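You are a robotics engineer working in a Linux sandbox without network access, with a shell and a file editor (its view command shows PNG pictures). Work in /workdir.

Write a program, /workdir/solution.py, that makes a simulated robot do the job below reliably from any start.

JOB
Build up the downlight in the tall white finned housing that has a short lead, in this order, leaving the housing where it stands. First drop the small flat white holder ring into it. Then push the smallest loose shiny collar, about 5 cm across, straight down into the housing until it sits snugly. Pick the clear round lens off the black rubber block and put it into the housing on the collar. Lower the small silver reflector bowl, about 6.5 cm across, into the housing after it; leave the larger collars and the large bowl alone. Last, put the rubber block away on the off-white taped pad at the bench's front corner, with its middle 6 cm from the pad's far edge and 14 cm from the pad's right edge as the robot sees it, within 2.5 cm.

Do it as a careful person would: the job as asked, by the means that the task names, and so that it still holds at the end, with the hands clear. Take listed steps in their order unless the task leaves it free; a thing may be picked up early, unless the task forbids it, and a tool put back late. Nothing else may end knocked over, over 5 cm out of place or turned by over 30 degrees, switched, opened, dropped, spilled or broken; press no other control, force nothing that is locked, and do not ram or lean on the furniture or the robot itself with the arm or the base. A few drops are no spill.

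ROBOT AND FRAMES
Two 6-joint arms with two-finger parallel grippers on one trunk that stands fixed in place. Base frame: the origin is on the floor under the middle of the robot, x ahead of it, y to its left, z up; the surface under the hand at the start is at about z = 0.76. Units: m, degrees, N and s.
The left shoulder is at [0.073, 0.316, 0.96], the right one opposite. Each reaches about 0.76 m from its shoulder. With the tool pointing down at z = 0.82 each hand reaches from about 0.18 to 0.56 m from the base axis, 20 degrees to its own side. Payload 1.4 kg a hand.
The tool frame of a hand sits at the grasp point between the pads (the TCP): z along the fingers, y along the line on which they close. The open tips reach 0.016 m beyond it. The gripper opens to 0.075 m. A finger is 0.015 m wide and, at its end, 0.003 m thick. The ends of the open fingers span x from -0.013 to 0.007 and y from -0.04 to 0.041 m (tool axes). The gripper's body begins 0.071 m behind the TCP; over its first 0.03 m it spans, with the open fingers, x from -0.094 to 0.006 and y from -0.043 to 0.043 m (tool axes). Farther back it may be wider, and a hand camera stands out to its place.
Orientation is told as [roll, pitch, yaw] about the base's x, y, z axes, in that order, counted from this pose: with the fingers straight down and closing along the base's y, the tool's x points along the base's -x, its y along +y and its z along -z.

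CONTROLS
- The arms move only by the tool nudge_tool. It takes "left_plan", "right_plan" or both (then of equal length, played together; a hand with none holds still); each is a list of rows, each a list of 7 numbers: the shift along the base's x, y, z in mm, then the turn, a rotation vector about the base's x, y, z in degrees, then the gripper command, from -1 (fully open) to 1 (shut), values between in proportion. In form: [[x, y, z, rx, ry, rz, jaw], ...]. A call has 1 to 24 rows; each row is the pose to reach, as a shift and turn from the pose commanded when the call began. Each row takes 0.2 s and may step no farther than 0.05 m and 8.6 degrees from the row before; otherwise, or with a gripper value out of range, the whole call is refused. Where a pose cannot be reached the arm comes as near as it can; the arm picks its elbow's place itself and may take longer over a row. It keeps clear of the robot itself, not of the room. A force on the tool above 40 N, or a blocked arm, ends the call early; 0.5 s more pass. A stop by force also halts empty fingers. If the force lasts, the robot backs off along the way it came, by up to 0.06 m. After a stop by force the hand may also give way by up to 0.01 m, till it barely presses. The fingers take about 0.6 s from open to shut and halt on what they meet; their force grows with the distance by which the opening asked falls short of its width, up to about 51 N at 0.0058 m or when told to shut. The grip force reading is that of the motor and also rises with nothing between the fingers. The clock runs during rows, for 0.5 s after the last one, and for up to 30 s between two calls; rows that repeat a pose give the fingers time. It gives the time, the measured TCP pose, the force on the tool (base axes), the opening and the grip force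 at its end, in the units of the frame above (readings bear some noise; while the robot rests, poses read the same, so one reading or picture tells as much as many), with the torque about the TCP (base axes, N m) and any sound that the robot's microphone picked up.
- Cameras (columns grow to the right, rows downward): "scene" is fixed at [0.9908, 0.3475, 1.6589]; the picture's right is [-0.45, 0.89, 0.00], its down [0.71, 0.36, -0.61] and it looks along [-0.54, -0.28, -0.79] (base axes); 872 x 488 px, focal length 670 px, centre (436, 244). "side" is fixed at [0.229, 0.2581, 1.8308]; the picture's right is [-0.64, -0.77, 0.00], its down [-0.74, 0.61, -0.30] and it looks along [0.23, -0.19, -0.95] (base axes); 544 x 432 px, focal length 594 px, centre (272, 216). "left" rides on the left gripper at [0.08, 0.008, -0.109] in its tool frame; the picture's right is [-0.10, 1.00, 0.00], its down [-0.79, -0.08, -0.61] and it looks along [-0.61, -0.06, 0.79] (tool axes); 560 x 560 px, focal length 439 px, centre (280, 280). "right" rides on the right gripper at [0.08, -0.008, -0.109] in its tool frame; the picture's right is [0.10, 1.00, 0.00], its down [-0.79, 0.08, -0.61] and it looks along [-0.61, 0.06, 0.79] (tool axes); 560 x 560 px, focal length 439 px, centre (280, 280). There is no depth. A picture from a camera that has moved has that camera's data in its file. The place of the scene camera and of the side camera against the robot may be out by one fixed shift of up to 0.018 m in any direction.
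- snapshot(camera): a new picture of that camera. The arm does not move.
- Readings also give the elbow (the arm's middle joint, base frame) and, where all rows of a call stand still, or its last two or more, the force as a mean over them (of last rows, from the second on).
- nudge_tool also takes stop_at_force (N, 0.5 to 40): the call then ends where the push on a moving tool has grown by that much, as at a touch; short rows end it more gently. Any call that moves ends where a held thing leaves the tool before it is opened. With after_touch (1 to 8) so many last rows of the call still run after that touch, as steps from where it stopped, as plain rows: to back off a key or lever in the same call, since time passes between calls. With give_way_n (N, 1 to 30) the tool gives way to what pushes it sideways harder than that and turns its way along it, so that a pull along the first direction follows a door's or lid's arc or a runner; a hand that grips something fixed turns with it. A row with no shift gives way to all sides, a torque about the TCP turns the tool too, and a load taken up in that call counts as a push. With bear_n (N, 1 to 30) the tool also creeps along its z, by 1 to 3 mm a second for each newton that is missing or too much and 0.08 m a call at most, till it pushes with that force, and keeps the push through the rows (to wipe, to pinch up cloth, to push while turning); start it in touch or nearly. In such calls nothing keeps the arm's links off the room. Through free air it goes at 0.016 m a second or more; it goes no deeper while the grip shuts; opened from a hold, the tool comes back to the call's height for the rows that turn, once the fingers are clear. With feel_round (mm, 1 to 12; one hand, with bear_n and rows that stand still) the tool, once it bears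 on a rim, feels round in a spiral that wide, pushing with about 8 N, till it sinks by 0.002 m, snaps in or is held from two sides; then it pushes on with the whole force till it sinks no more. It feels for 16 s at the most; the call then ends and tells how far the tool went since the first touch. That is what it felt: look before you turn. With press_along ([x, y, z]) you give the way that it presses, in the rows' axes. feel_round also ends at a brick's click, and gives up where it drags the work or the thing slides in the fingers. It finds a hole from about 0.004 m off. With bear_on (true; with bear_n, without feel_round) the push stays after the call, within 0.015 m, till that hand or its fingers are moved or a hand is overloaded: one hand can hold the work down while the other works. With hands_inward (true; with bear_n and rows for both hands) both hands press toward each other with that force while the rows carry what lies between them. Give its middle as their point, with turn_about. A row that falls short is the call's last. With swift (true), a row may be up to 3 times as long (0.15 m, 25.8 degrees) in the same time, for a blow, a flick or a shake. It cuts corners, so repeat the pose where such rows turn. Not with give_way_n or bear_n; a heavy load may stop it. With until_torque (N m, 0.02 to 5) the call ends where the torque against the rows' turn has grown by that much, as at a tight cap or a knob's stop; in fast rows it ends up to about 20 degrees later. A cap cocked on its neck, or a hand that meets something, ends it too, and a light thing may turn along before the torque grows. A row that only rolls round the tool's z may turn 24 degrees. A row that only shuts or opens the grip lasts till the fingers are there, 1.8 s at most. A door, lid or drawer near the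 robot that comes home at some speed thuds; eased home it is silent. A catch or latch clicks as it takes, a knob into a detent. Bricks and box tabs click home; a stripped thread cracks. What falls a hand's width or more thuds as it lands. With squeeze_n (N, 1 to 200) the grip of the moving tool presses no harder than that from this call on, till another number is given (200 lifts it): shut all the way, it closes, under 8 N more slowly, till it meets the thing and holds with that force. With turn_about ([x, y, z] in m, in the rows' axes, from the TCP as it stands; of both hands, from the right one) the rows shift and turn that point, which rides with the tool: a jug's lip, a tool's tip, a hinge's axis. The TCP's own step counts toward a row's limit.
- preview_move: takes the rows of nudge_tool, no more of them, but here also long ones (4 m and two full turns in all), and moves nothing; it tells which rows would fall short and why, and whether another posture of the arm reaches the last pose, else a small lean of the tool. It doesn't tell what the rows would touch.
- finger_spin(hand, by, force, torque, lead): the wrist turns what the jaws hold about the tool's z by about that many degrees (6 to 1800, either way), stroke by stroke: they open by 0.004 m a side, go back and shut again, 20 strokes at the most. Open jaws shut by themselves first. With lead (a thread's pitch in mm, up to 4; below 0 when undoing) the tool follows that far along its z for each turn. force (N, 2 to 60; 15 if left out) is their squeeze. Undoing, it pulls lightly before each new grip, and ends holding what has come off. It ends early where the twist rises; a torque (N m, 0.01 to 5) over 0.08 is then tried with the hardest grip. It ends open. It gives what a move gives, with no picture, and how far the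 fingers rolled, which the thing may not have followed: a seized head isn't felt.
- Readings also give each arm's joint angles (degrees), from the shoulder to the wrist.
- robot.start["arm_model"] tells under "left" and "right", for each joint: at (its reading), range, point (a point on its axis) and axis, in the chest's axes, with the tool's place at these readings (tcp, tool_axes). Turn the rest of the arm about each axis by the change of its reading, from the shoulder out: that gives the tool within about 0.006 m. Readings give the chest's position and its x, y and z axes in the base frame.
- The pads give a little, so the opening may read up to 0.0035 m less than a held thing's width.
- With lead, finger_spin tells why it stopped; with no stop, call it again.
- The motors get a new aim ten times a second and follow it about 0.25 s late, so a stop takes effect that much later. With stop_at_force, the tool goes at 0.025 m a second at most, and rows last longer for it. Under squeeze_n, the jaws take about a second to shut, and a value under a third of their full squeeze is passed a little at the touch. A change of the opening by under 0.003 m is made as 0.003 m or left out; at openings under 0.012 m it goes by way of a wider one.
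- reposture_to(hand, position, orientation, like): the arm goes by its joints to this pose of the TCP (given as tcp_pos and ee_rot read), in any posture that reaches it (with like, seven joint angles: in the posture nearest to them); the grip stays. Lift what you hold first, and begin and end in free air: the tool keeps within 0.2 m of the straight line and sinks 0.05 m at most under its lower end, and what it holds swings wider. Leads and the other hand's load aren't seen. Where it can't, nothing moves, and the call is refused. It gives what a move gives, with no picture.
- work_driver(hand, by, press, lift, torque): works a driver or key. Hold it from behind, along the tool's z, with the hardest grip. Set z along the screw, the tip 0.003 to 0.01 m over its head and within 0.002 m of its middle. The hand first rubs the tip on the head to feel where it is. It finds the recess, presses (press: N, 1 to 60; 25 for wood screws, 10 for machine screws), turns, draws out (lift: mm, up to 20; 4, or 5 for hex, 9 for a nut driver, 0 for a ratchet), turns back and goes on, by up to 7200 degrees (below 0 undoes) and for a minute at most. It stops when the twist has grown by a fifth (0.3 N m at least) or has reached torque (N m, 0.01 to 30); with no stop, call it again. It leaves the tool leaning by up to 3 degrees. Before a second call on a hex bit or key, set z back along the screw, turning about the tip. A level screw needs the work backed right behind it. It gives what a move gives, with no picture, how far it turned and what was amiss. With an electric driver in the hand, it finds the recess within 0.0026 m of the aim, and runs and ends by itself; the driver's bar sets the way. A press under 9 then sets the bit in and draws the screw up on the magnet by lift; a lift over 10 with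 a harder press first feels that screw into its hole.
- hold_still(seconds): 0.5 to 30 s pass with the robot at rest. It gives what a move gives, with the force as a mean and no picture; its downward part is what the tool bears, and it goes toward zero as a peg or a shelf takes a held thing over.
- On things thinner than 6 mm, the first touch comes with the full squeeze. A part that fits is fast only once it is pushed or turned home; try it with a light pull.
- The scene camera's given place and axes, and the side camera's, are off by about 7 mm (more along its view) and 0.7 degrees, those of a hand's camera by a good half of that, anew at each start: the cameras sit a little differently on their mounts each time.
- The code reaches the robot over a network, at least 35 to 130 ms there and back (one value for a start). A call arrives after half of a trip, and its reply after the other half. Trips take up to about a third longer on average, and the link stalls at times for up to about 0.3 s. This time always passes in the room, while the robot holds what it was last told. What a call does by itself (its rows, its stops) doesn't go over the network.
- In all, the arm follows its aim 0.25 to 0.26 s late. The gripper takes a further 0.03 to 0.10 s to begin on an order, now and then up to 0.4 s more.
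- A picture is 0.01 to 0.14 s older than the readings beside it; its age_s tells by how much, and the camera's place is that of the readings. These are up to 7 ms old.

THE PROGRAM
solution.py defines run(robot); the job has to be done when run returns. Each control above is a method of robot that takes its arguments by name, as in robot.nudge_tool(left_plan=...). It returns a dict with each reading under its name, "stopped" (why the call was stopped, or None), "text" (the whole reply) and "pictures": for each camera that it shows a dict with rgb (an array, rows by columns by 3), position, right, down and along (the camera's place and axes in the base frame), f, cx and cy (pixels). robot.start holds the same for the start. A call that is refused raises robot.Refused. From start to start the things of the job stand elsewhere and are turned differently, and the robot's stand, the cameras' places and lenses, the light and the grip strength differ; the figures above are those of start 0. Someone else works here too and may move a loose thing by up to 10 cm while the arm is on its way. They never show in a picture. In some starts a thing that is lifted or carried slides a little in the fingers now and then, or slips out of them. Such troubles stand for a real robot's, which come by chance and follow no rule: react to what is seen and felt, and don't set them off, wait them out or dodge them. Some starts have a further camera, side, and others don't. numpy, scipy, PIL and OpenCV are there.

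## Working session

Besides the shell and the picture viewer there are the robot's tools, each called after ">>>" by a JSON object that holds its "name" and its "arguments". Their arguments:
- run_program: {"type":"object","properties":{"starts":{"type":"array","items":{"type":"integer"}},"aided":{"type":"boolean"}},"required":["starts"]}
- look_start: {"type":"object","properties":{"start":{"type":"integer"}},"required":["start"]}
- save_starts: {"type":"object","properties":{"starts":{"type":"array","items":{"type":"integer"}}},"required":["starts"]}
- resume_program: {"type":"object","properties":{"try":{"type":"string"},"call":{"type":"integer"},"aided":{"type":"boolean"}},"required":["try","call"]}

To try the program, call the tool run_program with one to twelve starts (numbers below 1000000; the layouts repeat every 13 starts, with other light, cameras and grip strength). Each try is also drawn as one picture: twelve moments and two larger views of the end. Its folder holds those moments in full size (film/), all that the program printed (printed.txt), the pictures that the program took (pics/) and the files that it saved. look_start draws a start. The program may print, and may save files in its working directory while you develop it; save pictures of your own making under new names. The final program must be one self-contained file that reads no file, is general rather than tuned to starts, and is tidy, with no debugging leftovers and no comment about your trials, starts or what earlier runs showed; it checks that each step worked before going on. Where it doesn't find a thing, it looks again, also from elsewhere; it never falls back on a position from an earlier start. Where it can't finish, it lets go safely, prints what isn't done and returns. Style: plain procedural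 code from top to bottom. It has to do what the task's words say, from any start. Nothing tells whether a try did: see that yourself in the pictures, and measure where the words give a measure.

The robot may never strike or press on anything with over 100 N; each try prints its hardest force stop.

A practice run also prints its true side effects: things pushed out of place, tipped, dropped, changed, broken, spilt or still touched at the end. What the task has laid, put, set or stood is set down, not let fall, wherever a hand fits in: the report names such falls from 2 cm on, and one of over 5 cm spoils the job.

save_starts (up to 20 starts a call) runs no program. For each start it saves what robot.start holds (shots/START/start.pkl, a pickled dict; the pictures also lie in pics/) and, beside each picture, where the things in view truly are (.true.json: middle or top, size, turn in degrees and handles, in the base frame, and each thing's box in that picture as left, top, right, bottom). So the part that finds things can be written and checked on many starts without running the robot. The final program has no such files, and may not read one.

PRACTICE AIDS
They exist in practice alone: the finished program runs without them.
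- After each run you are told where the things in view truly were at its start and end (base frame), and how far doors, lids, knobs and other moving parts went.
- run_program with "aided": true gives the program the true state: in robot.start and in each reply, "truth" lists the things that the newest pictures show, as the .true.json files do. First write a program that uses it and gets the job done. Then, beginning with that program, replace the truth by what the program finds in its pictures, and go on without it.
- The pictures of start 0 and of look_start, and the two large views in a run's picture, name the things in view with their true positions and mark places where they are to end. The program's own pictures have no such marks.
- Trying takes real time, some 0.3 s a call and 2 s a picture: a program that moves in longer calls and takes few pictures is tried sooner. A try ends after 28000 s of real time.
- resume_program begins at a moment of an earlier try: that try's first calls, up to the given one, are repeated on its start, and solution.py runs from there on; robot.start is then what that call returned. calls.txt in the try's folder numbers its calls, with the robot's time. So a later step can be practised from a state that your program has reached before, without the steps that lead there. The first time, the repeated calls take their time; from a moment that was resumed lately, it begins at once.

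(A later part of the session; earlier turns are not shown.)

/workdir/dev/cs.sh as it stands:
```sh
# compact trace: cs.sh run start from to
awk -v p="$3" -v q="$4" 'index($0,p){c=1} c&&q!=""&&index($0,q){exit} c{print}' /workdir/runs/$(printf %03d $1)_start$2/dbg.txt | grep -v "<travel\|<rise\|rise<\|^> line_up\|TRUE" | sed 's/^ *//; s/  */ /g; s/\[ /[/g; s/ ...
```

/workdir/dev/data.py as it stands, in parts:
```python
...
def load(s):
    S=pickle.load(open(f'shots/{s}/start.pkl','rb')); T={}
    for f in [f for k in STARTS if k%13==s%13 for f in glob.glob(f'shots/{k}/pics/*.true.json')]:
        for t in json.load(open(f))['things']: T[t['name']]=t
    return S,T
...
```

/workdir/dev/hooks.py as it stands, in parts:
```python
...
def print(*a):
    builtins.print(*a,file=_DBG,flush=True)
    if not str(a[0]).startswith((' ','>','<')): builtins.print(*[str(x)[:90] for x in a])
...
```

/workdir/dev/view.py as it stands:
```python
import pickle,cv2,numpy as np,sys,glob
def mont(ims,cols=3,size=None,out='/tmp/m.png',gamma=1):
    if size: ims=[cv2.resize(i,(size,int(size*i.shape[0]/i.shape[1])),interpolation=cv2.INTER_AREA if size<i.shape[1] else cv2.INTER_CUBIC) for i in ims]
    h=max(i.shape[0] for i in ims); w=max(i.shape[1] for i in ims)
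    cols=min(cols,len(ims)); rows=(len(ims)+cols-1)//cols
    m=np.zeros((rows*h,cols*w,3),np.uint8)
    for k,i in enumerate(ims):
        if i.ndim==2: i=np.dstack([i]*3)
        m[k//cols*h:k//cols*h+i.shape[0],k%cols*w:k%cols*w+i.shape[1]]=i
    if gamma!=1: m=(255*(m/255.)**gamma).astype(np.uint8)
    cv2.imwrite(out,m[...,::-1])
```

```bash
cd /workdir; W=150 sh dev/cs.sh 53 111 "release ring" "XX" | head -16; python3 dev/lg.py "53.111:18" "dict(half=90,K=3,cols=1,dots=False,gamma=.7)"
```

```text
release ring top [595.8 29.8 815.3] off [-1.8 0.3 3.1]
. 61 gap>41.0 tip [597. 29.8 809.8] 40.8/0 rin-H [1 0] bot 776 t180
. 62 gap>0.0 tip [597.3 30. 810.9] 0.0/0 rin-H [1 0] bot 776 t180
> look_inside ['ring'] t=55.0 call=63
[17] look_inside housing [595.7 30.7 835.5] d [-0.7 1.7 2.1] tilt [0.2 -0. ] q 0.94
[18] look_inside ring [597. 31.4 787.5] d [1.3 0.6 1. ] tilt [0.1 -0.3] q 0.68
< tip [626.9 35.9 936.4] gap 0.0 None
> locate ['ring'] t=57.2 call=66
. 69 travel<look_at tip [575.6 165.3 956.7] 0.0/1 rin-H [1 0] bot 776 t180
. 70 travel<look_at tip [521.8 288.1 972.8] 0.0/0 rin-H [1 0] bot 776 t180
. 75 travel<look_at tip [489.8 294.7 987.4] 0.0/0 rin-H [1 0] bot 776 t180
. 88 travel<look_at tip [375.1 230.8 1006.1] 0.0/0 rin-H [1 0] bot 776 t180
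. 93 travel<look_at tip [380.8 441.1 1003.9] 0.0/0 rin-H [1 0] bot 776 t180
[19] confirm ring [412.7 664.8 768.4] d [-18.3 -22.2 5.4] tilt [0.2 0.2] q 0.28
. 100 travel<look_at tip [446.4 574. 894.1] 0.0/1 rin-H [1 0] bot 776 t180
[20] confirm ring [602.1 562.3 740.8] d [17.1 7.8 -22.2] tilt [0. 0.3] q 0.35
```

View /tmp/m.png

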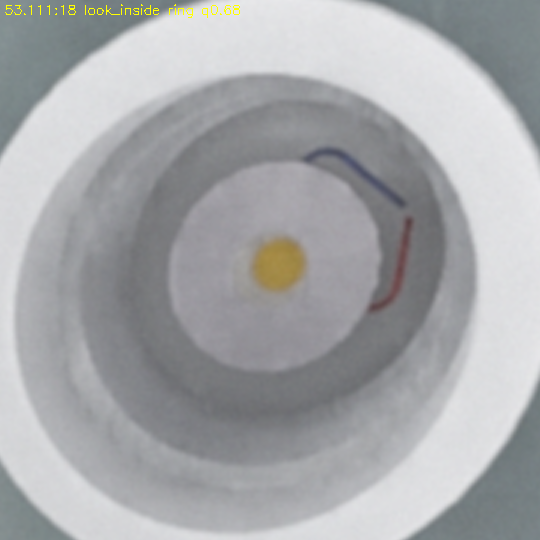

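```bash
cd /workdir; cat > dev/t22.py <<'E'
import glob,pickle,numpy as np,sys,collections
NM=dict(housing='downlight housing',ring='holder ring',collar='reflector collar',lens='lens',reflector='reflector')
D=collections.defaultdict(list)
for f in sorted(glob.glob('runs/0*_start*/log.pkl')):
    if int(f[5:8])<35: continue
    L=pickle.load(open(f,'rb'))
    for i,l in enumerate(L):
        if l['tag'].startswith('look_inside') and l['name']!='housing' and l['truth']:
            T=l['truth']; h=T.get(NM['housing'])
            if not h: continue
            ins=[n for n in ('ring','collar','lens','reflector') if NM[n] in T and np.hypot(*(np.array(T[NM[n]]['centre'])-h['centre'])[:2])<.03]
            top=ins[-1] if ins else 'empty'
            if top!='empty' and T[NM[top]]['tilt']>20: top+='-turned'
            D[l['name'],top].append((round(l['found']['quality'],2),f[6:8]+'.'+f.split('start')[1].split('/')[0]+':%d'%i))
for k,v in sorted(D.items()):
    v.sort(); print(k,len(v),'low',[(float(a),b) for a,b in v[:3]],'high',[(float(a),b) for a,b in v[-3:]])
E
python3 dev/t22.py; W=150 sh dev/cs.sh 53 109 "> take ['reflector" "> put_block" | cut -c1-125
```

```text
('collar', 'collar') 90 low [(0.51, '50.31:26'), (0.52, '50.31:31'), (0.52, '53.105:30')] high [(0.81, '43.16:19'), (0.81, '43.16:24'), (0.84, '46.32:25')]
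('lens', 'lens') 40 low [(0.82, '53.108:55'), (0.85, '46.39:46'), (0.88, '43.20:58')] high [(0.97, '53.104:42'), (0.98, '35.15:44'), (0.99, '51.46:50')]
('lens', 'lens-turned') 2 low [(0.31, '35.20:70'), (0.37, '35.17:70')] high [(0.31, '35.20:70'), (0.37, '35.17:70')]
('reflector', 'lens') 10 low [(0.36, '35.22:105'), (0.38, '53.102:59'), (0.38, '53.109:47')] high [(0.41, '53.104:46'), (0.44, '46.32:132'), (0.48, '46.32:96')]
('reflector', 'reflector') 39 low [(0.37, '53.109:85'), (0.38, '35.22:125'), (0.42, '46.33:190')] high [(0.63, '51.45:71'), (0.64, '53.110:56'), (0.65, '50.29:67')]
('ring', 'collar') 90 low [(0.27, '43.27:29'), (0.29, '35.18:40'), (0.29, '43.27:24')] high [(0.56, '53.103:36'), (0.56, '53.106:30'), (0.59, '53.103:31')]
('ring', 'empty') 11 low [(0.22, '53.103:5'), (0.23, '53.111:6'), (0.24, '43.28:6')] high [(0.27, '50.29:11'), (0.27, '53.100:9'), (0.27, '53.102:5')]
('ring', 'ring') 43 low [(0.73, '43.16:6'), (0.96, '35.26:27'), (0.96, '46.39:12')] high [(1.0, '53.101:20'), (1.0, '53.103:19'), (1.0, '53.104:13')]
('ring', 'ring-turned') 1 low [(0.68, '53.111:18')] high [(0.68, '53.111:18')]
> take ['reflector', 23] t=121.8 call=133
. 134 gap>52.0 tip [392.5 288.7 934.3] 52.5/0
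[44] confirm reflector [428.3 291.5 788.3] d [5.4 3.2 -0.6] tilt [0.8 0.9] q 0.87
. 138 gap>20.0 tip [419.9 289.7 821.5] 19.5/0
. 139 move<take tip [426. 291.2 797.2] 19.5/0
. 140 trim<settle tip [430. 291.5 799.4] 19.5/0
[45] confirm reflector [429.6 291. 788.9] d [0.4 0.2 0.5] tilt [0.2 0.2] q 0.80
. 142 move<take tip [430.1 290.9 780.2] 19.5/0
. 143 gap>41.0 tip [434.6 291.6 786. ] 41.4/0
. 144 gap>20.0 tip [430.8 291.5 782.4] 20.3/0
< raised take RuntimeError('the fingers missed the reflector')
reflector: the fingers missed the reflector
> let_go [] t=136.0 call=144
. 147 gap>75.0 tip [432.3 291.5 880.7] 75.0/0
> look_inside ['reflector'] t=140.9 call=147
. 148 travel<look_at tip [533.3 216.5 900.2] 75.0/0
[46] look_inside housing [594.6 127.2 833.9] d [-1.8 -4.9 3.3] tilt [-0.7 0.2] q 0.94
[47] look_inside reflector [594.9 128.4 827. ] d [0.3 1.2 0.1] tilt [1.2 0.1] q 0.38
< tip [633.7 142. 915.8] gap 75.0 None
> locate ['reflector'] t=143.5 call=150
. 153 travel<look_at tip [515.8 218.9 927.9] 75.0/0 len-H [0 0] bot 804 t0
[48] confirm reflector [430. 290.3 789. ] d [-0.5 1.3 4. ] tilt [-0.8 -0.9] q 0.73
> take ['reflector', 25] t=147.0 call=155
. 156 gap>52.0 tip [394.1 292.1 932.7] 52.0/0
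[49] confirm reflector [430.7 292.4 788.2] d [3.2 -0.2 -0.4] tilt [-0.1 -0.1] q 0.85
. 160 gap>20.0 tip [425.2 293.3 821.8] 20.0/0
. 161 move<take tip [428.7 291. 798.3] 20.0/0
. 162 trim<settle tip [429.6 293.7 797.7] 20.0/0
[50] confirm reflector [430.6 291.5 788.3] d [-0.1 -1. 0.2] tilt [0.3 0.6] q 0.82
. 164 move<take tip [429.9 291.7 778.7] 20.0/0
. 165 gap>41.0 tip [430.7 290.6 779.1] 31.4/0
. 166 move<take tip [428.8 290.6 796.5] 31.5/0 ref-H [-169 161] bot 776 t2
[51] see_load reflector [429.1 290.5 806.6] d [0.1 -0.8 0.9] tilt [-1.3 -0. ] q 0.63
> put_in ['reflector'] t=163.3 call=167
. 169 travel<line_up tip [485.6 237.1 874.4] 31.5/0 ref-H [-112 107] bot 851 t6
. 170 travel<line_up tip [541.5 183.9 874. ] 31.7/0 ref-H [-56 54] bot 848 t10
[52] see_load reflector [595.2 134.2 876.3] d [0. 0. 0.] tilt [-4.9 -11. ] q 0.50
[53] rim [598.1 130.1 831.6] d [1.7 -2. 1.1] tilt [-0.3 -0.4] q 0.75
. 174 trim<line_up tip [596.4 130.8 857.5] 31.7/0 ref-H [-1 0] bot 829 t12
[54] see_load reflector [594.9 131.4 867.5] d [0. 0. 0.] tilt [-5.2 -9.8] q 0.63
[55] rim [597.5 130.7 831.8] d [-0.1 0.3 0.3] tilt [-0. 0.1] q 0.68
> sink_close [] t=169.5 call=175
. 176 trim<sink_close tip [596.8 132.5 847.8] 31.7/0 ref-H [0 1] bot 821 t12
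. 177 trim<sink_close tip [596.6 132.5 847.9] 31.7/0 ref-H [0 1] bot 821 t12
. 178 trim<sink_close tip [598.3 132. 846.8] 31.7/0 ref-H [1 1] bot 821 t12
. 179 trim<sink_close tip [600.2 131.6 847.3] 31.7/0 ref-H [3 1] bot 821 t12
[56] see_load reflector [597.6 130.4 880.5] d [0. 0. 0.] tilt [-5.1 -11.6] q 0.44
[57] rim [596.7 129.2 831.7] d [-0.9 -1.6 -0.1] tilt [0.1 -0.1] q 0.82
. 184 trim<line_up tip [595.2 130.8 858.4] 31.8/0 ref-H [-1 1] bot 831 t12
[58] see_load reflector [593.7 131.3 868.4] d [0. 0. 0.] tilt [-4.9 -9.8] q 0.53
[59] rim [596.8 129.2 831.6] d [0.2 0.1 -0.1] tilt [-0.1 0.2] q 0.67
. 186 trim<line_up tip [595.6 130.6 856.5] 31.8/0 ref-H [-1 1] bot 829 t12
[60] see_load reflector [594. 131. 866.5] d [0. 0. 0.] tilt [-4.8 -9.8] q 0.45
[61] rim [597. 129.2 831.8] d [0.1 -0.1 0.1] tilt [0.1 -0. ] q 0.69
. 188 trim<line_up tip [598. 130.4 859.4] 31.8/0 ref-H [1 0] bot 830 t13
[62] see_load reflector [595.2 130.5 869.2] d [-1.1 -0.4 -0.2] tilt [-5.8 -11.6] q 0.69
[63] rim [596.1 129.5 832.7] d [-0.9 0.4 0.9] tilt [-0.6 -1.2] q 0.64
. 190 trim<line_up tip [597.2 130. 859.5] 31.8/0 ref-H [1 0] bot 830 t13
[64] see_load reflector [594.6 130. 869.4] d [0. 0. 0.] tilt [-5.2 -10.3] q 0.49
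[65] rim [596.4 129.2 832.6] d [1.2 -0.7 -0. ] tilt [0.5 1.1] q 0.67
> sink_close [] t=180.5 call=191
. 192 trim<sink_close tip [599. 131.3 854.1] 32.5/0 ref-H [1 1] bot 826 t14
. 193 trim<sink_close tip [596.7 128.4 849.6] 32.5/0 ref-H [-1 -1] bot 822 t14
. 194 trim<sink_close tip [592.8 132.5 847.2] 32.5/0 ref-H [-5 3] bot 820 t13
. 195 trim<sink_close tip [594. 132.1 845.9] 32.5/0 ref-H [-4 2] bot 820 t13
. 196 trim<sink_close tip [597.5 132. 846.4] 32.5/0 ref-H [0 2] bot 820 t13
[66] see_load reflector [598.3 129.2 882.4] d [0. 0. 0.] tilt [-6. -12.6] q 0.60
[67] rim [596.5 129.7 831.8] d [-0.6 0.9 -0.9] tilt [0. -0.] q 0.84
. 201 move<line_up tip [597.7 132.6 858.3] 32.6/0 ref-H [-1 0] bot 830 t15
[68] see_load reflector [593.7 133.5 868.3] d [-1.1 0.8 0.3] tilt [-4.8 -14.3] q 0.71
[69] rim [593.7 132.6 834. ] d [-2.8 2.9 2.3] tilt [-2. -1.2] q 0.63
. 203 trim<line_up tip [595.1 134.4 859.7] 32.6/0 ref-H [-3 1] bot 830 t15
[70] see_load reflector [591.4 134.9 869.9] d [0. 0. 0.] tilt [-2.7 -12.7] q 0.68
[71] rim [593.5 134. 834.5] d [0.7 -0. 0.5] tilt [0.6 0.1] q 0.53
. 205 trim<line_up tip [595.5 132.1 861. ] 32.6/0 ref-H [-2 0] bot 831 t15
[72] see_load reflector [591.7 132.8 871.2] d [0. 0. 0.] tilt [-3.7 -13.1] q 0.76
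[73] rim [596.5 132.8 832.7] d [2.8 -0.7 -1.8] tilt [1.4 1.1] q 0.72
. 207 trim<line_up tip [600.4 131.5 863.9] 33.1/0 ref-H [2 -1] bot 833 t16
[74] see_load reflector [596.2 132.5 873.9] d [0. 0. 0.] tilt [-5.3 -15.4] q 0.76
[75] rim [597.6 132.4 832.8] d [0.3 0.7 -0.1] tilt [0.1 0.1] q 0.73
. 209 move<line_up tip [603.3 130.4 868.8] 33.3/0 ref-H [6 0] bot 842 t13
[76] see_load reflector [599.7 131.1 879. ] d [0. 0. 0.] tilt [-3.7 -12.3] q 0.44
[77] rim [596.4 130.3 830.8] d [-1.3 -2. -2. ] tilt [-0.1 0.1] q 0.83
. 211 trim<line_up tip [599.6 129.5 859.7] 33.3/0 ref-H [2 -2] bot 833 t12
[78] see_load reflector [596.2 130.2 870. ] d [0. 0. 0.] tilt [-4.1 -10.9] q 0.65
[79] rim [595.7 131. 831.5] d [-0.7 0.5 0.7] tilt [-0.5 -1.1] q 0.65
. 213 trim<line_up tip [595.8 132.2 856.3] 33.3/0 ref-H [-1 1] bot 831 t11
[80] see_load reflector [592.8 132.8 866.7] d [0. 0. 0.] tilt [-2.8 -8.8] q 0.57
[81] rim [594.7 131.1 831.2] d [-0.2 -0.3 -0.3] tilt [0.1 -0.1] q 0.66
. 215 trim<line_up tip [597.2 129.9 857. ] 33.3/0 ref-H [0 0] bot 831 t11
[82] see_load reflector [594.1 130.5 867.4] d [0. 0. 0.] tilt [-3.2 -8.9] q 0.52
[83] rim [594.8 130.8 831.3] d [0.2 -0.2 0.1] tilt [-0.2 -0.2] q 0.62
> sink_close [] t=196.9 call=216
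. 217 trim<sink_close tip [598.9 130.5 849.2] 33.3/0 ref-H [2 -1] bot 823 t11
. 218 trim<sink_close tip [591.3 133.3 844.6] 33.6/0 ref-H [-5 2] bot 817 t13
. 219 trim<sink_close tip [589.2 134. 828.6] 34.1/0 ref-H [-6 2] bot 799 t17
. 220 move<sink_close tip [592.6 131.9 825.7] 34.1/0 ref-H [-2 0] bot 800 t11
. 221 trim<sink_close tip [595.6 130.9 820.3] 34.1/0 ref-H [-2 0] bot 794 t10
> touch_down [np.float64(0.8075548646216615)] t=201.7 call=221
. 222 trim<touch_down tip [595.5 130.8 811.9] 34.1/0 ref-H [-2 0] bot 786 t10
. 223 trim<touch_down tip [595.4 130.5 811.1] 34.1/0 ref-H [-2 0] bot 785 t10
. 224 trim<touch_down tip [595.7 131. 810.2] 34.2/0 ref-H [-2 0] bot 784 t10
. 225 touch_down<g tip [595.6 131.2 810.7] 34.2/0 ref-H [-2 0] bot 784 t10
< tip [595.6 131.2 810.7] gap 34.2 None
release reflector top [594.4 131.2 821.5] off [-1.2 -0. 10.8]
. 226 gap>20.0 tip [595.5 131.3 810.5] 20.2/0 ref-H [-3 0] bot 778 t14
> look_inside ['reflector'] t=208.1 call=227
[84] look_inside housing [596.4 131.5 835.2] d [1.7 0.6 3.9] tilt [-0.2 1.3] q 0.90
[85] look_inside reflector [591.5 130. 827.5] d [-4.7 -1.6 -0.7] tilt [-1.7 -0.2] q 0.37
< tip [630.7 141.1 920. ] gap 20.2 [-4.7 -1.6 -0. ]
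```

```bash
cd /workdir; W=150 sh dev/cs.sh 53 102 "> take ['reflector" "XX" | grep -v "rim \|trim<settle" | cut -c1-135 | awk '/look_at/{n++; if(n>6 && n%6) next} {print}' | head -150
```

```text
> take ['reflector', 23] t=130.9 call=159
. 160 gap>52.0 tip [344.2 238. 934.4] 51.5/0 len-H [2 0] bot 804 t0
[56] confirm reflector [376.9 236.2 799.7] d [3.3 3.4 10.1] tilt [1.1 0.1] q 0.81
. 164 gap>20.0 tip [372.7 232.9 823.7] 21.5/0 len-H [2 0] bot 804 t0
. 165 move<take tip [375.6 234.8 810.1] 21.5/0 len-H [2 0] bot 804 t0
[57] confirm reflector [378.2 234.6 797.9] d [1.2 -0.8 -1.8] tilt [0.7 1.5] q 0.84
. 167 move<take tip [380.5 234.7 789.6] 21.5/0 len-H [2 0] bot 804 t0
. 168 gap>41.0 tip [384.8 233.8 792.7] 35.0/0 len-H [2 0] bot 804 t0
. 169 move<take tip [384. 234.4 811.5] 40.5/0 ref-H [-157 92] bot 760 t0
< raised take RuntimeError('the reflector is no longer in the fingers')
reflector: the reflector is no longer in the fingers
> let_go [] t=147.1 call=170
. 173 gap>75.0 tip [384.6 233.3 876.8] 74.5/0 ref-H [-157 92] bot 760 t0
> look_inside ['reflector'] t=151.8 call=173
. 174 travel<look_at tip [489.1 185.5 901. ] 74.5/0 ref-H [-157 92] bot 760 t0
[58] look_inside housing [558.4 131.1 857. ] d [16.5 -5.5 17.7] tilt [-1.4 -2.8] q 0.88
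[59] look_inside reflector [562.3 130.4 849.9] d [3.5 -0.5 -0.1] tilt [0.7 -1.5] q 0.38
< tip [596.4 140.2 925.8] gap 74.5 None
> locate ['reflector'] t=154.2 call=176
. 179 travel<look_at tip [472.6 188.5 935.7] 74.5/0 ref-H [-157 92] bot 760 t0
[60] confirm reflector [384.7 226.2 789.7] d [-2.3 1.7 4.7] tilt [-1.1 -1.5] q 0.82
> take ['reflector', 23] t=157.5 call=181
. 182 gap>52.0 tip [353. 235.1 934.5] 51.5/0 ref-H [-157 92] bot 760 t0
[61] confirm reflector [384.8 230.6 797.5] d [4.5 1.2 8.5] tilt [-0.4 -0.1] q 0.85
. 186 gap>20.0 tip [379.9 229.5 822.9] 19.5/0 ref-H [-157 92] bot 760 t0
. 187 move<take tip [382.8 231.1 807.3] 19.5/0 ref-H [-157 92] bot 760 t0
[62] confirm reflector [384.9 231.5 797. ] d [0.1 0.7 -0.4] tilt [0.2 0.1] q 0.81
. 189 move<take tip [383.9 231.6 786.9] 19.5/0 ref-H [-157 92] bot 760 t0
. 190 gap>41.0 tip [383.8 231.7 786.9] 31.8/0 ref-H [-158 92] bot 760 t1
. 191 move<take tip [384.1 232.4 806.8] 31.8/0 ref-H [-158 92] bot 778 t1
[63] see_load reflector [384.5 232.4 817. ] d [-0.7 0.3 0.1] tilt [0. -0.8] q 0.78
> put_in ['reflector'] t=172.2 call=192
. 194 travel<line_up tip [439.8 200.1 877.5] 31.8/0 ref-H [-101 63] bot 845 t5
. 195 travel<line_up tip [490.3 168. 876.9] 31.8/0 ref-H [-49 32] bot 841 t9
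[64] see_load reflector [543.1 136.9 888. ] d [0. 0. 0.] tilt [-4.1 -12.5] q 0.82
. 198 trim<line_up tip [539.8 134.4 871.4] 31.8/0 ref-H [0 0] bot 832 t11
[66] see_load reflector [538.5 135. 881.6] d [0. 0. 0.] tilt [-3.6 -10.1] q 0.86
> sink_close [] t=176.9 call=199
. 200 trim<sink_close tip [538.1 134.7 859.2] 32.0/0 ref-H [-2 0] bot 821 t10
. 201 trim<sink_close tip [536.6 135.4 858.2] 32.0/0 ref-H [-3 1] bot 821 t9
. 202 trim<sink_close tip [537.1 134.8 845.3] 32.0/0 ref-H [-3 1] bot 809 t8
. 203 move<sink_close tip [540.7 133.9 840.3] 32.0/0 ref-H [0 0] bot 812 t0
. 204 trim<sink_close tip [540.2 134.2 829.3] 32.0/0 ref-H [-1 0] bot 802 t1
> touch_down [np.float64(0.8204553334843523)] t=181.3 call=204
. 205 trim<touch_down tip [540.5 134.2 826.9] 32.0/0 ref-H [-1 0] bot 799 t1
. 206 trim<touch_down tip [540.6 134. 824.6] 32.0/0 ref-H [-1 0] bot 796 t1
. 207 trim<touch_down tip [541. 133.8 823.5] 32.0/0 ref-H [0 0] bot 795 t1
. 208 trim<touch_down tip [541. 133.8 823.2] 32.0/0 ref-H [0 0] bot 795 t1
. 209 trim<touch_down tip [540.9 134. 822.5] 32.0/0 ref-H [0 0] bot 795 t1
. 210 touch_down<g tip [541.4 134.2 823.7] 32.0/0 ref-H [0 0] bot 795 t1
< tip [541.4 134.2 823.7] gap 32.0 None
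release reflector top [542.1 134.1 833.9] off [0.7 -0.1 10.2]
. 211 gap>20.0 tip [541.4 134.5 823.6] 19.0/0 ref-H [0 0] bot 795 t1
. 212 gap>28.0 tip [541.4 134.5 823.5] 28.0/0 ref-H [0 0] bot 795 t1
> look_inside ['reflector'] t=190.0 call=213
. 215 travel<look_at tip [565. 137.5 895.7] 28.0/0 ref-H [0 0] bot 795 t1
[68] look_inside housing [544.6 138.6 842.3] d [4.1 4.5 -1.3] tilt [0.4 0.2] q 0.91
[69] look_inside reflector [545.1 138.6 836. ] d [0.5 -0.1 0.7] tilt [0.3 0.9] q 0.62
< tip [593. 137.4 931.5] gap 28.0 [0.5 -0.1 0. ]
> put_block_away [] t=193.0 call=217
. 218 put_block_away<g tip [202.6 382.9 1074.2] 28.0/0 ref-H [0 0] bot 795 t1
[70] block_and_goal block [331.8 128.8 784. ] d [-6.2 -4.7 0. ] tilt [0. 0.] yaw -1 q 0.97
[71] block_and_goal block [479.1 115.6 784. ] d [4.6 -5.9 0. ] tilt [0. 0.] yaw -48 q 0.33
[72] block_and_goal block [174.5 70.1 784. ] d [-3. 4.1 0. ] tilt [-0. -0.] yaw -83 q 0.50
[73] block_and_goal block [166.2 545.3 784. ] d [-3.8 9.8 0. ] tilt [-0. -0.] yaw -84 q 0.27
[74] block_and_goal block [337. 130.4 784. ] d [3.5 1.4 0. ] tilt [-0. 0.] yaw -1 q 0.96
[75] block_and_goal block [177.4 517.8 784. ] d [7.4 -2.7 -0. ] tilt [0. -0.] yaw -88 q 0.49
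[76] block_and_goal block [773.6 -354.1 784. ] d [6.6 -4.6 0. ] tilt [-0. 0.] yaw 83 q 0.33
[77] block_and_goal block [180. 364.1 784. ] d [10. -1.9 0. ] tilt [0. -0.] yaw 86 q 0.38
block/goal [array([334.4, 129.6, 784. ]), array([403.3, -211.2, 762. ])]
> locate ['block'] t=194.9 call=220
. 223 travel<look_at tip [254.6 260.3 1004.7] 28.0/0 ref-H [0 0] bot 795 t1
[78] confirm block [333.5 116.9 784.8] d [5. -5.6 0.8] tilt [-0.8 0.6] yaw -2 q 0.98
> take ['block', 31] t=198.8 call=225
. 226 gap>60.0 tip [309.6 143.7 934.5] 60.0/0 ref-H [0 0] bot 795 t1
[79] confirm block [332.2 119.7 798.5] d [-3.1 0.6 13.8] tilt [-2. 2.9] yaw -1 q 0.98
. 230 move<take tip [330.9 122.6 807.5] 60.0/0 ref-H [0 0] bot 795 t1
[80] confirm block [335.8 122.9 799.1] d [1.6 1.9 0.4] tilt [0. -0.3] yaw -1 q 0.98
. 233 move<take tip [336.6 122.1 785.5] 60.0/0 ref-H [0 0] bot 795 t1
. 234 gap>0.0 tip [337. 123.2 785.1] 28.0/13 ref-H [0 0] bot 795 t1
. 235 move<take tip [335.6 123.8 803.8] 28.0/14 blo-H [-204 -3] bot 777 t0
[81] see_load block [333.8 124.5 815.8] d [-0.5 1.1 -1.9] tilt [0.5 -0.4] yaw -1 q 0.78
> set_down [] t=211.3 call=236
. 238 travel<set_down tip [349.1 55.7 874.7] 28.0/14 blo-H [-188 -69] bot 845 t3
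. 239 travel<set_down tip [362.3 -13.5 874.7] 28.0/14 blo-H [-174 -136] bot 843 t3
. 240 travel<set_down tip [376.6 -81.8 875.2] 28.0/14 blo-H [-158 -203] bot 842 t3
. 241 travel<set_down tip [390. -150.1 873.5] 28.0/14 blo-H [-143 -270] bot 840 t2
[82] see_load block [404.3 -218.2 839.9] d [-0.5 1. -1.9] tilt [-3.2 -2.8] yaw -55 q 0.71
. 245 move<set_down tip [403.6 -218.4 800.6] 28.0/13 blo-H [-129 -335] bot 765 t1
> touch_down [np.float64(0.7608610181692939)] t=219.9 call=246
. 247 trim<touch_down tip [404.8 -221.2 798.2] 28.0/14 blo-H [-128 -337] bot 762 t2
. 248 trim<touch_down tip [405.5 -221.1 797.3] 28.0/14 blo-H [-128 -337] bot 762 t1
. 249 trim<touch_down tip [405.4 -221.3 796.9] 28.0/13 blo-H [-128 -337] bot 762 t1
. 250 touch_down<g tip [405.9 -220.9 797.7] 28.0/13 blo-H [-128 -338] bot 762 t1
< tip [405.9 -220.9 797.7] gap 28.0 None
release block top [404.9 -217.9 807.9] off [-1. 3. 10.1]
. 251 gap>60.0 tip [406. -220.8 797.5] 60.0/0 blo-H [-128 -337] bot 762 t0
. 254 put_block_away<g tip [196.2 384. 1072.2] 60.0/0 blo-H [-128 -337] bot 762 t0
[83] block_and_goal block [160.1 82.9 784. ] d [-17.4 13.9 0. ] tilt [-0. -0.] yaw 9 q 0.62
[84] block_and_goal block [482.4 117.8 784. ] d [7.9 -3.7 0. ] tilt [0. 0.] yaw -36 q 0.36
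[85] block_and_goal block [164. -40.2 784. ] d [-19.5 -13.2 0. ] tilt [-0. -0.] yaw 15 q 0.52
[86] block_and_goal block [166.3 543.5 784. ] d [-5.2 8. 0. ] tilt [-0. -0.] yaw -84 q 0.27
[87] block_and_goal block [177.5 514.1 784. ] d [7.5 -4.9 -0. ] tilt [0. -0.] yaw -88 q 0.45
[88] block_and_goal block [286.8 578.6 784. ] d [7.3 11.6 0. ] tilt [-0. -0.] yaw 38 q 0.36
[89] block_and_goal block [773.4 -353.3 784. ] d [4.9 -5.3 0. ] tilt [-0. 0.] yaw 81 q 0.39
[90] block_and_goal block [413.1 -206. 784. ] d [-2.9 2.5 -0. ] tilt [0. 0.] yaw -54 q 0.97
block/goal [array([413.1, -206. , 784. ]), array([401.1, -210.2, 762. ])]
> locate ['block'] t=228.3 call=256
. 259 travel<look_at tip [176.2 440.7 1004.4] 60.0/0 blo-H [-128 -337] bot 762 t0
[91] confirm block [167.5 503.2 790.6] d [-2.5 -18.8 6.6] tilt [-0.1 0. ] yaw -91 q 0.33
[92] confirm block [162.9 642.3 769.8] d [0.9 11.3 -14.2] tilt [0. 0.6] yaw -3 q 0.48
[93] confirm block [391.6 752.4 767.1] d [15.1 28.4 -16.9] tilt [-0.1 0.1] yaw 25 q 0.33
[94] confirm block [292.9 605.6 770.4] d [16.4 49.1 -13.6] tilt [0. -0.] yaw -88 q 0.18
. 264 travel<look_at tip [370.5 473.2 965.2] 60.0/0 blo-H [-128 -337] bot 762 t0
[95] confirm block [162.8 -47. 803.4] d [5.3 18. 19.4] tilt [0. 0.2] yaw -91 q 0.56
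[96] confirm block [181. 124.9 732.1] d [5.5 2.4 -51.9] tilt [-0. -1.2] yaw -92 q 0.58
[97] confirm block [173.5 32.5 761.2] d [-4. -38. -22.8] tilt [0.1 -0.3] yaw -91 q 0.36
[98] confirm block [537.5 134. 767.9] d [20. -2. -16.1] tilt [0. -0.1] yaw 84 q 0.38
[99] confirm block [521.4 135.4 791.1] d [46.9 13.9 7.1] tilt [0. -0.] yaw 84 q 0.32
[100] confirm block [169.7 505.3 784.8] d [-1.8 -10.7 0.8] tilt [-0.1 0. ] yaw -90 q 0.32
. 284 travel<look_at tip [268.4 448. 933.5] 60.0/0 blo-H [-128 -337] bot 762 t0
[101] confirm block [556.6 173.8 757.7] d [21.1 -20.7 -26.3] tilt [-0. -0.] yaw -47 q 0.34
[102] confirm block [549. 398.1 779.5] d [19. 33.6 -4.5] tilt [-0. 0.] yaw -91 q 0.06
[103] confirm block [522.5 160.4 772.2] d [12.5 -7.1 -11.8] tilt [0.1 -0.1] yaw -38 q 0.31
[104] confirm block [446. 186.5 776.5] d [-9. -19. -7.5] tilt [0. -0.] yaw -83 q 0.18
[105] confirm block [160.3 -61.4 786.5] d [-1.7 -0.9 2.5] tilt [-0.1 0.2] yaw -78 q 0.57
[106] confirm block [168.7 128.8 800.2] d [-8.3 4.8 16.2] tilt [-0. 0.] yaw -91 q 0.33
[107] confirm block [181.7 29.6 794.7] d [2.7 -43.9 10.7] tilt [-0.1 -0. ] yaw 88 q 0.31
. 300 travel<look_at tip [260.9 114.6 970.6] 60.0/0 blo-H [-128 -337] bot 762 t0
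[108] confirm block [524.4 162.6 769. ] d [20.4 -13.9 -15. ] tilt [-0. 0.1] yaw 56 q 0.32
[109] confirm block [351.6 364.5 795.9] d [-44.9 19.5 11.9] tilt [-0. -0.] yaw -38 q 0.06
[110] confirm block [174.7 626.3 802. ] d [8.2 -12.2 18. ] tilt [0.1 0.4] yaw 88 q 0.52
[111] confirm block [389.4 750.6 767.1] d [-3.6 14.6 -16.9] tilt [-0.1 0.2] yaw 27 q 0.29
[112] confirm block [290.8 603.3 771.3] d [0.8 34.8 -12.7] tilt [0. -0.] yaw -87 q 0.27
[113] confirm block [167.9 -79.9 773.3] d [7.4 -14.9 -10.7] tilt [-0. -0.] yaw 88 q 0.54
[114] confirm block [167.5 128.5 801.1] d [-8. 6. 17.1] tilt [-0. -0.] yaw -91 q 0.33
[115] confirm block [173.9 30.3 759.4] d [-3.6 -40.2 -24.6] tilt [0.1 0. ] yaw -91 q 0.33
. 320 travel<look_at tip [284.7 111. 930.2] 60.0/0 blo-H [-128 -337] bot 762 t0
[116] confirm block [624.6 104. 790. ] d [-18.9 1. 6. ] tilt [0. -0.] yaw -87 q 0.22
[117] confirm block [610.6 123.5 770.9] d [26.6 0.5 -13.1] tilt [-0.1 0.2] yaw -54 q 0.32
. 332 travel<look_at tip [212.9 211.2 950.2] 60.0/0 blo-H [-128 -337] bot 762 t0
[118] confirm block [169.8 -90.5 777.7] d [7.8 -27. -6.3] tilt [0. -0.1] yaw -91 q 0.64
> take ['block', 31] t=289.9 call=334
. 335 gap>60.0 tip [165.8 96.6 934.2] 60.0/0 blo-H [-128 -337] bot 762 t0
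. 336 travel<take tip [168.2 3.3 904.2] 60.0/0 blo-H [-128 -337] bot 762 t0
STOPPED reposture_to stopped (left hand): the arm was blocked (hand on the robot's body); the commanded pose is now the measured one 
< raised take RuntimeError("stopped (left hand): the arm was blocked (hand on the robot's body); the commanded pose is now the measured
block: stopped (left hand): the arm was blocked (hand on the robot's body); the commanded pose is now the measured one
> let_go [] t=294.1 call=338
. 340 gap>75.0 tip [171.6 -83.6 875.1] 74.7/0 blo-H [-128 -337] bot 762 t0
```

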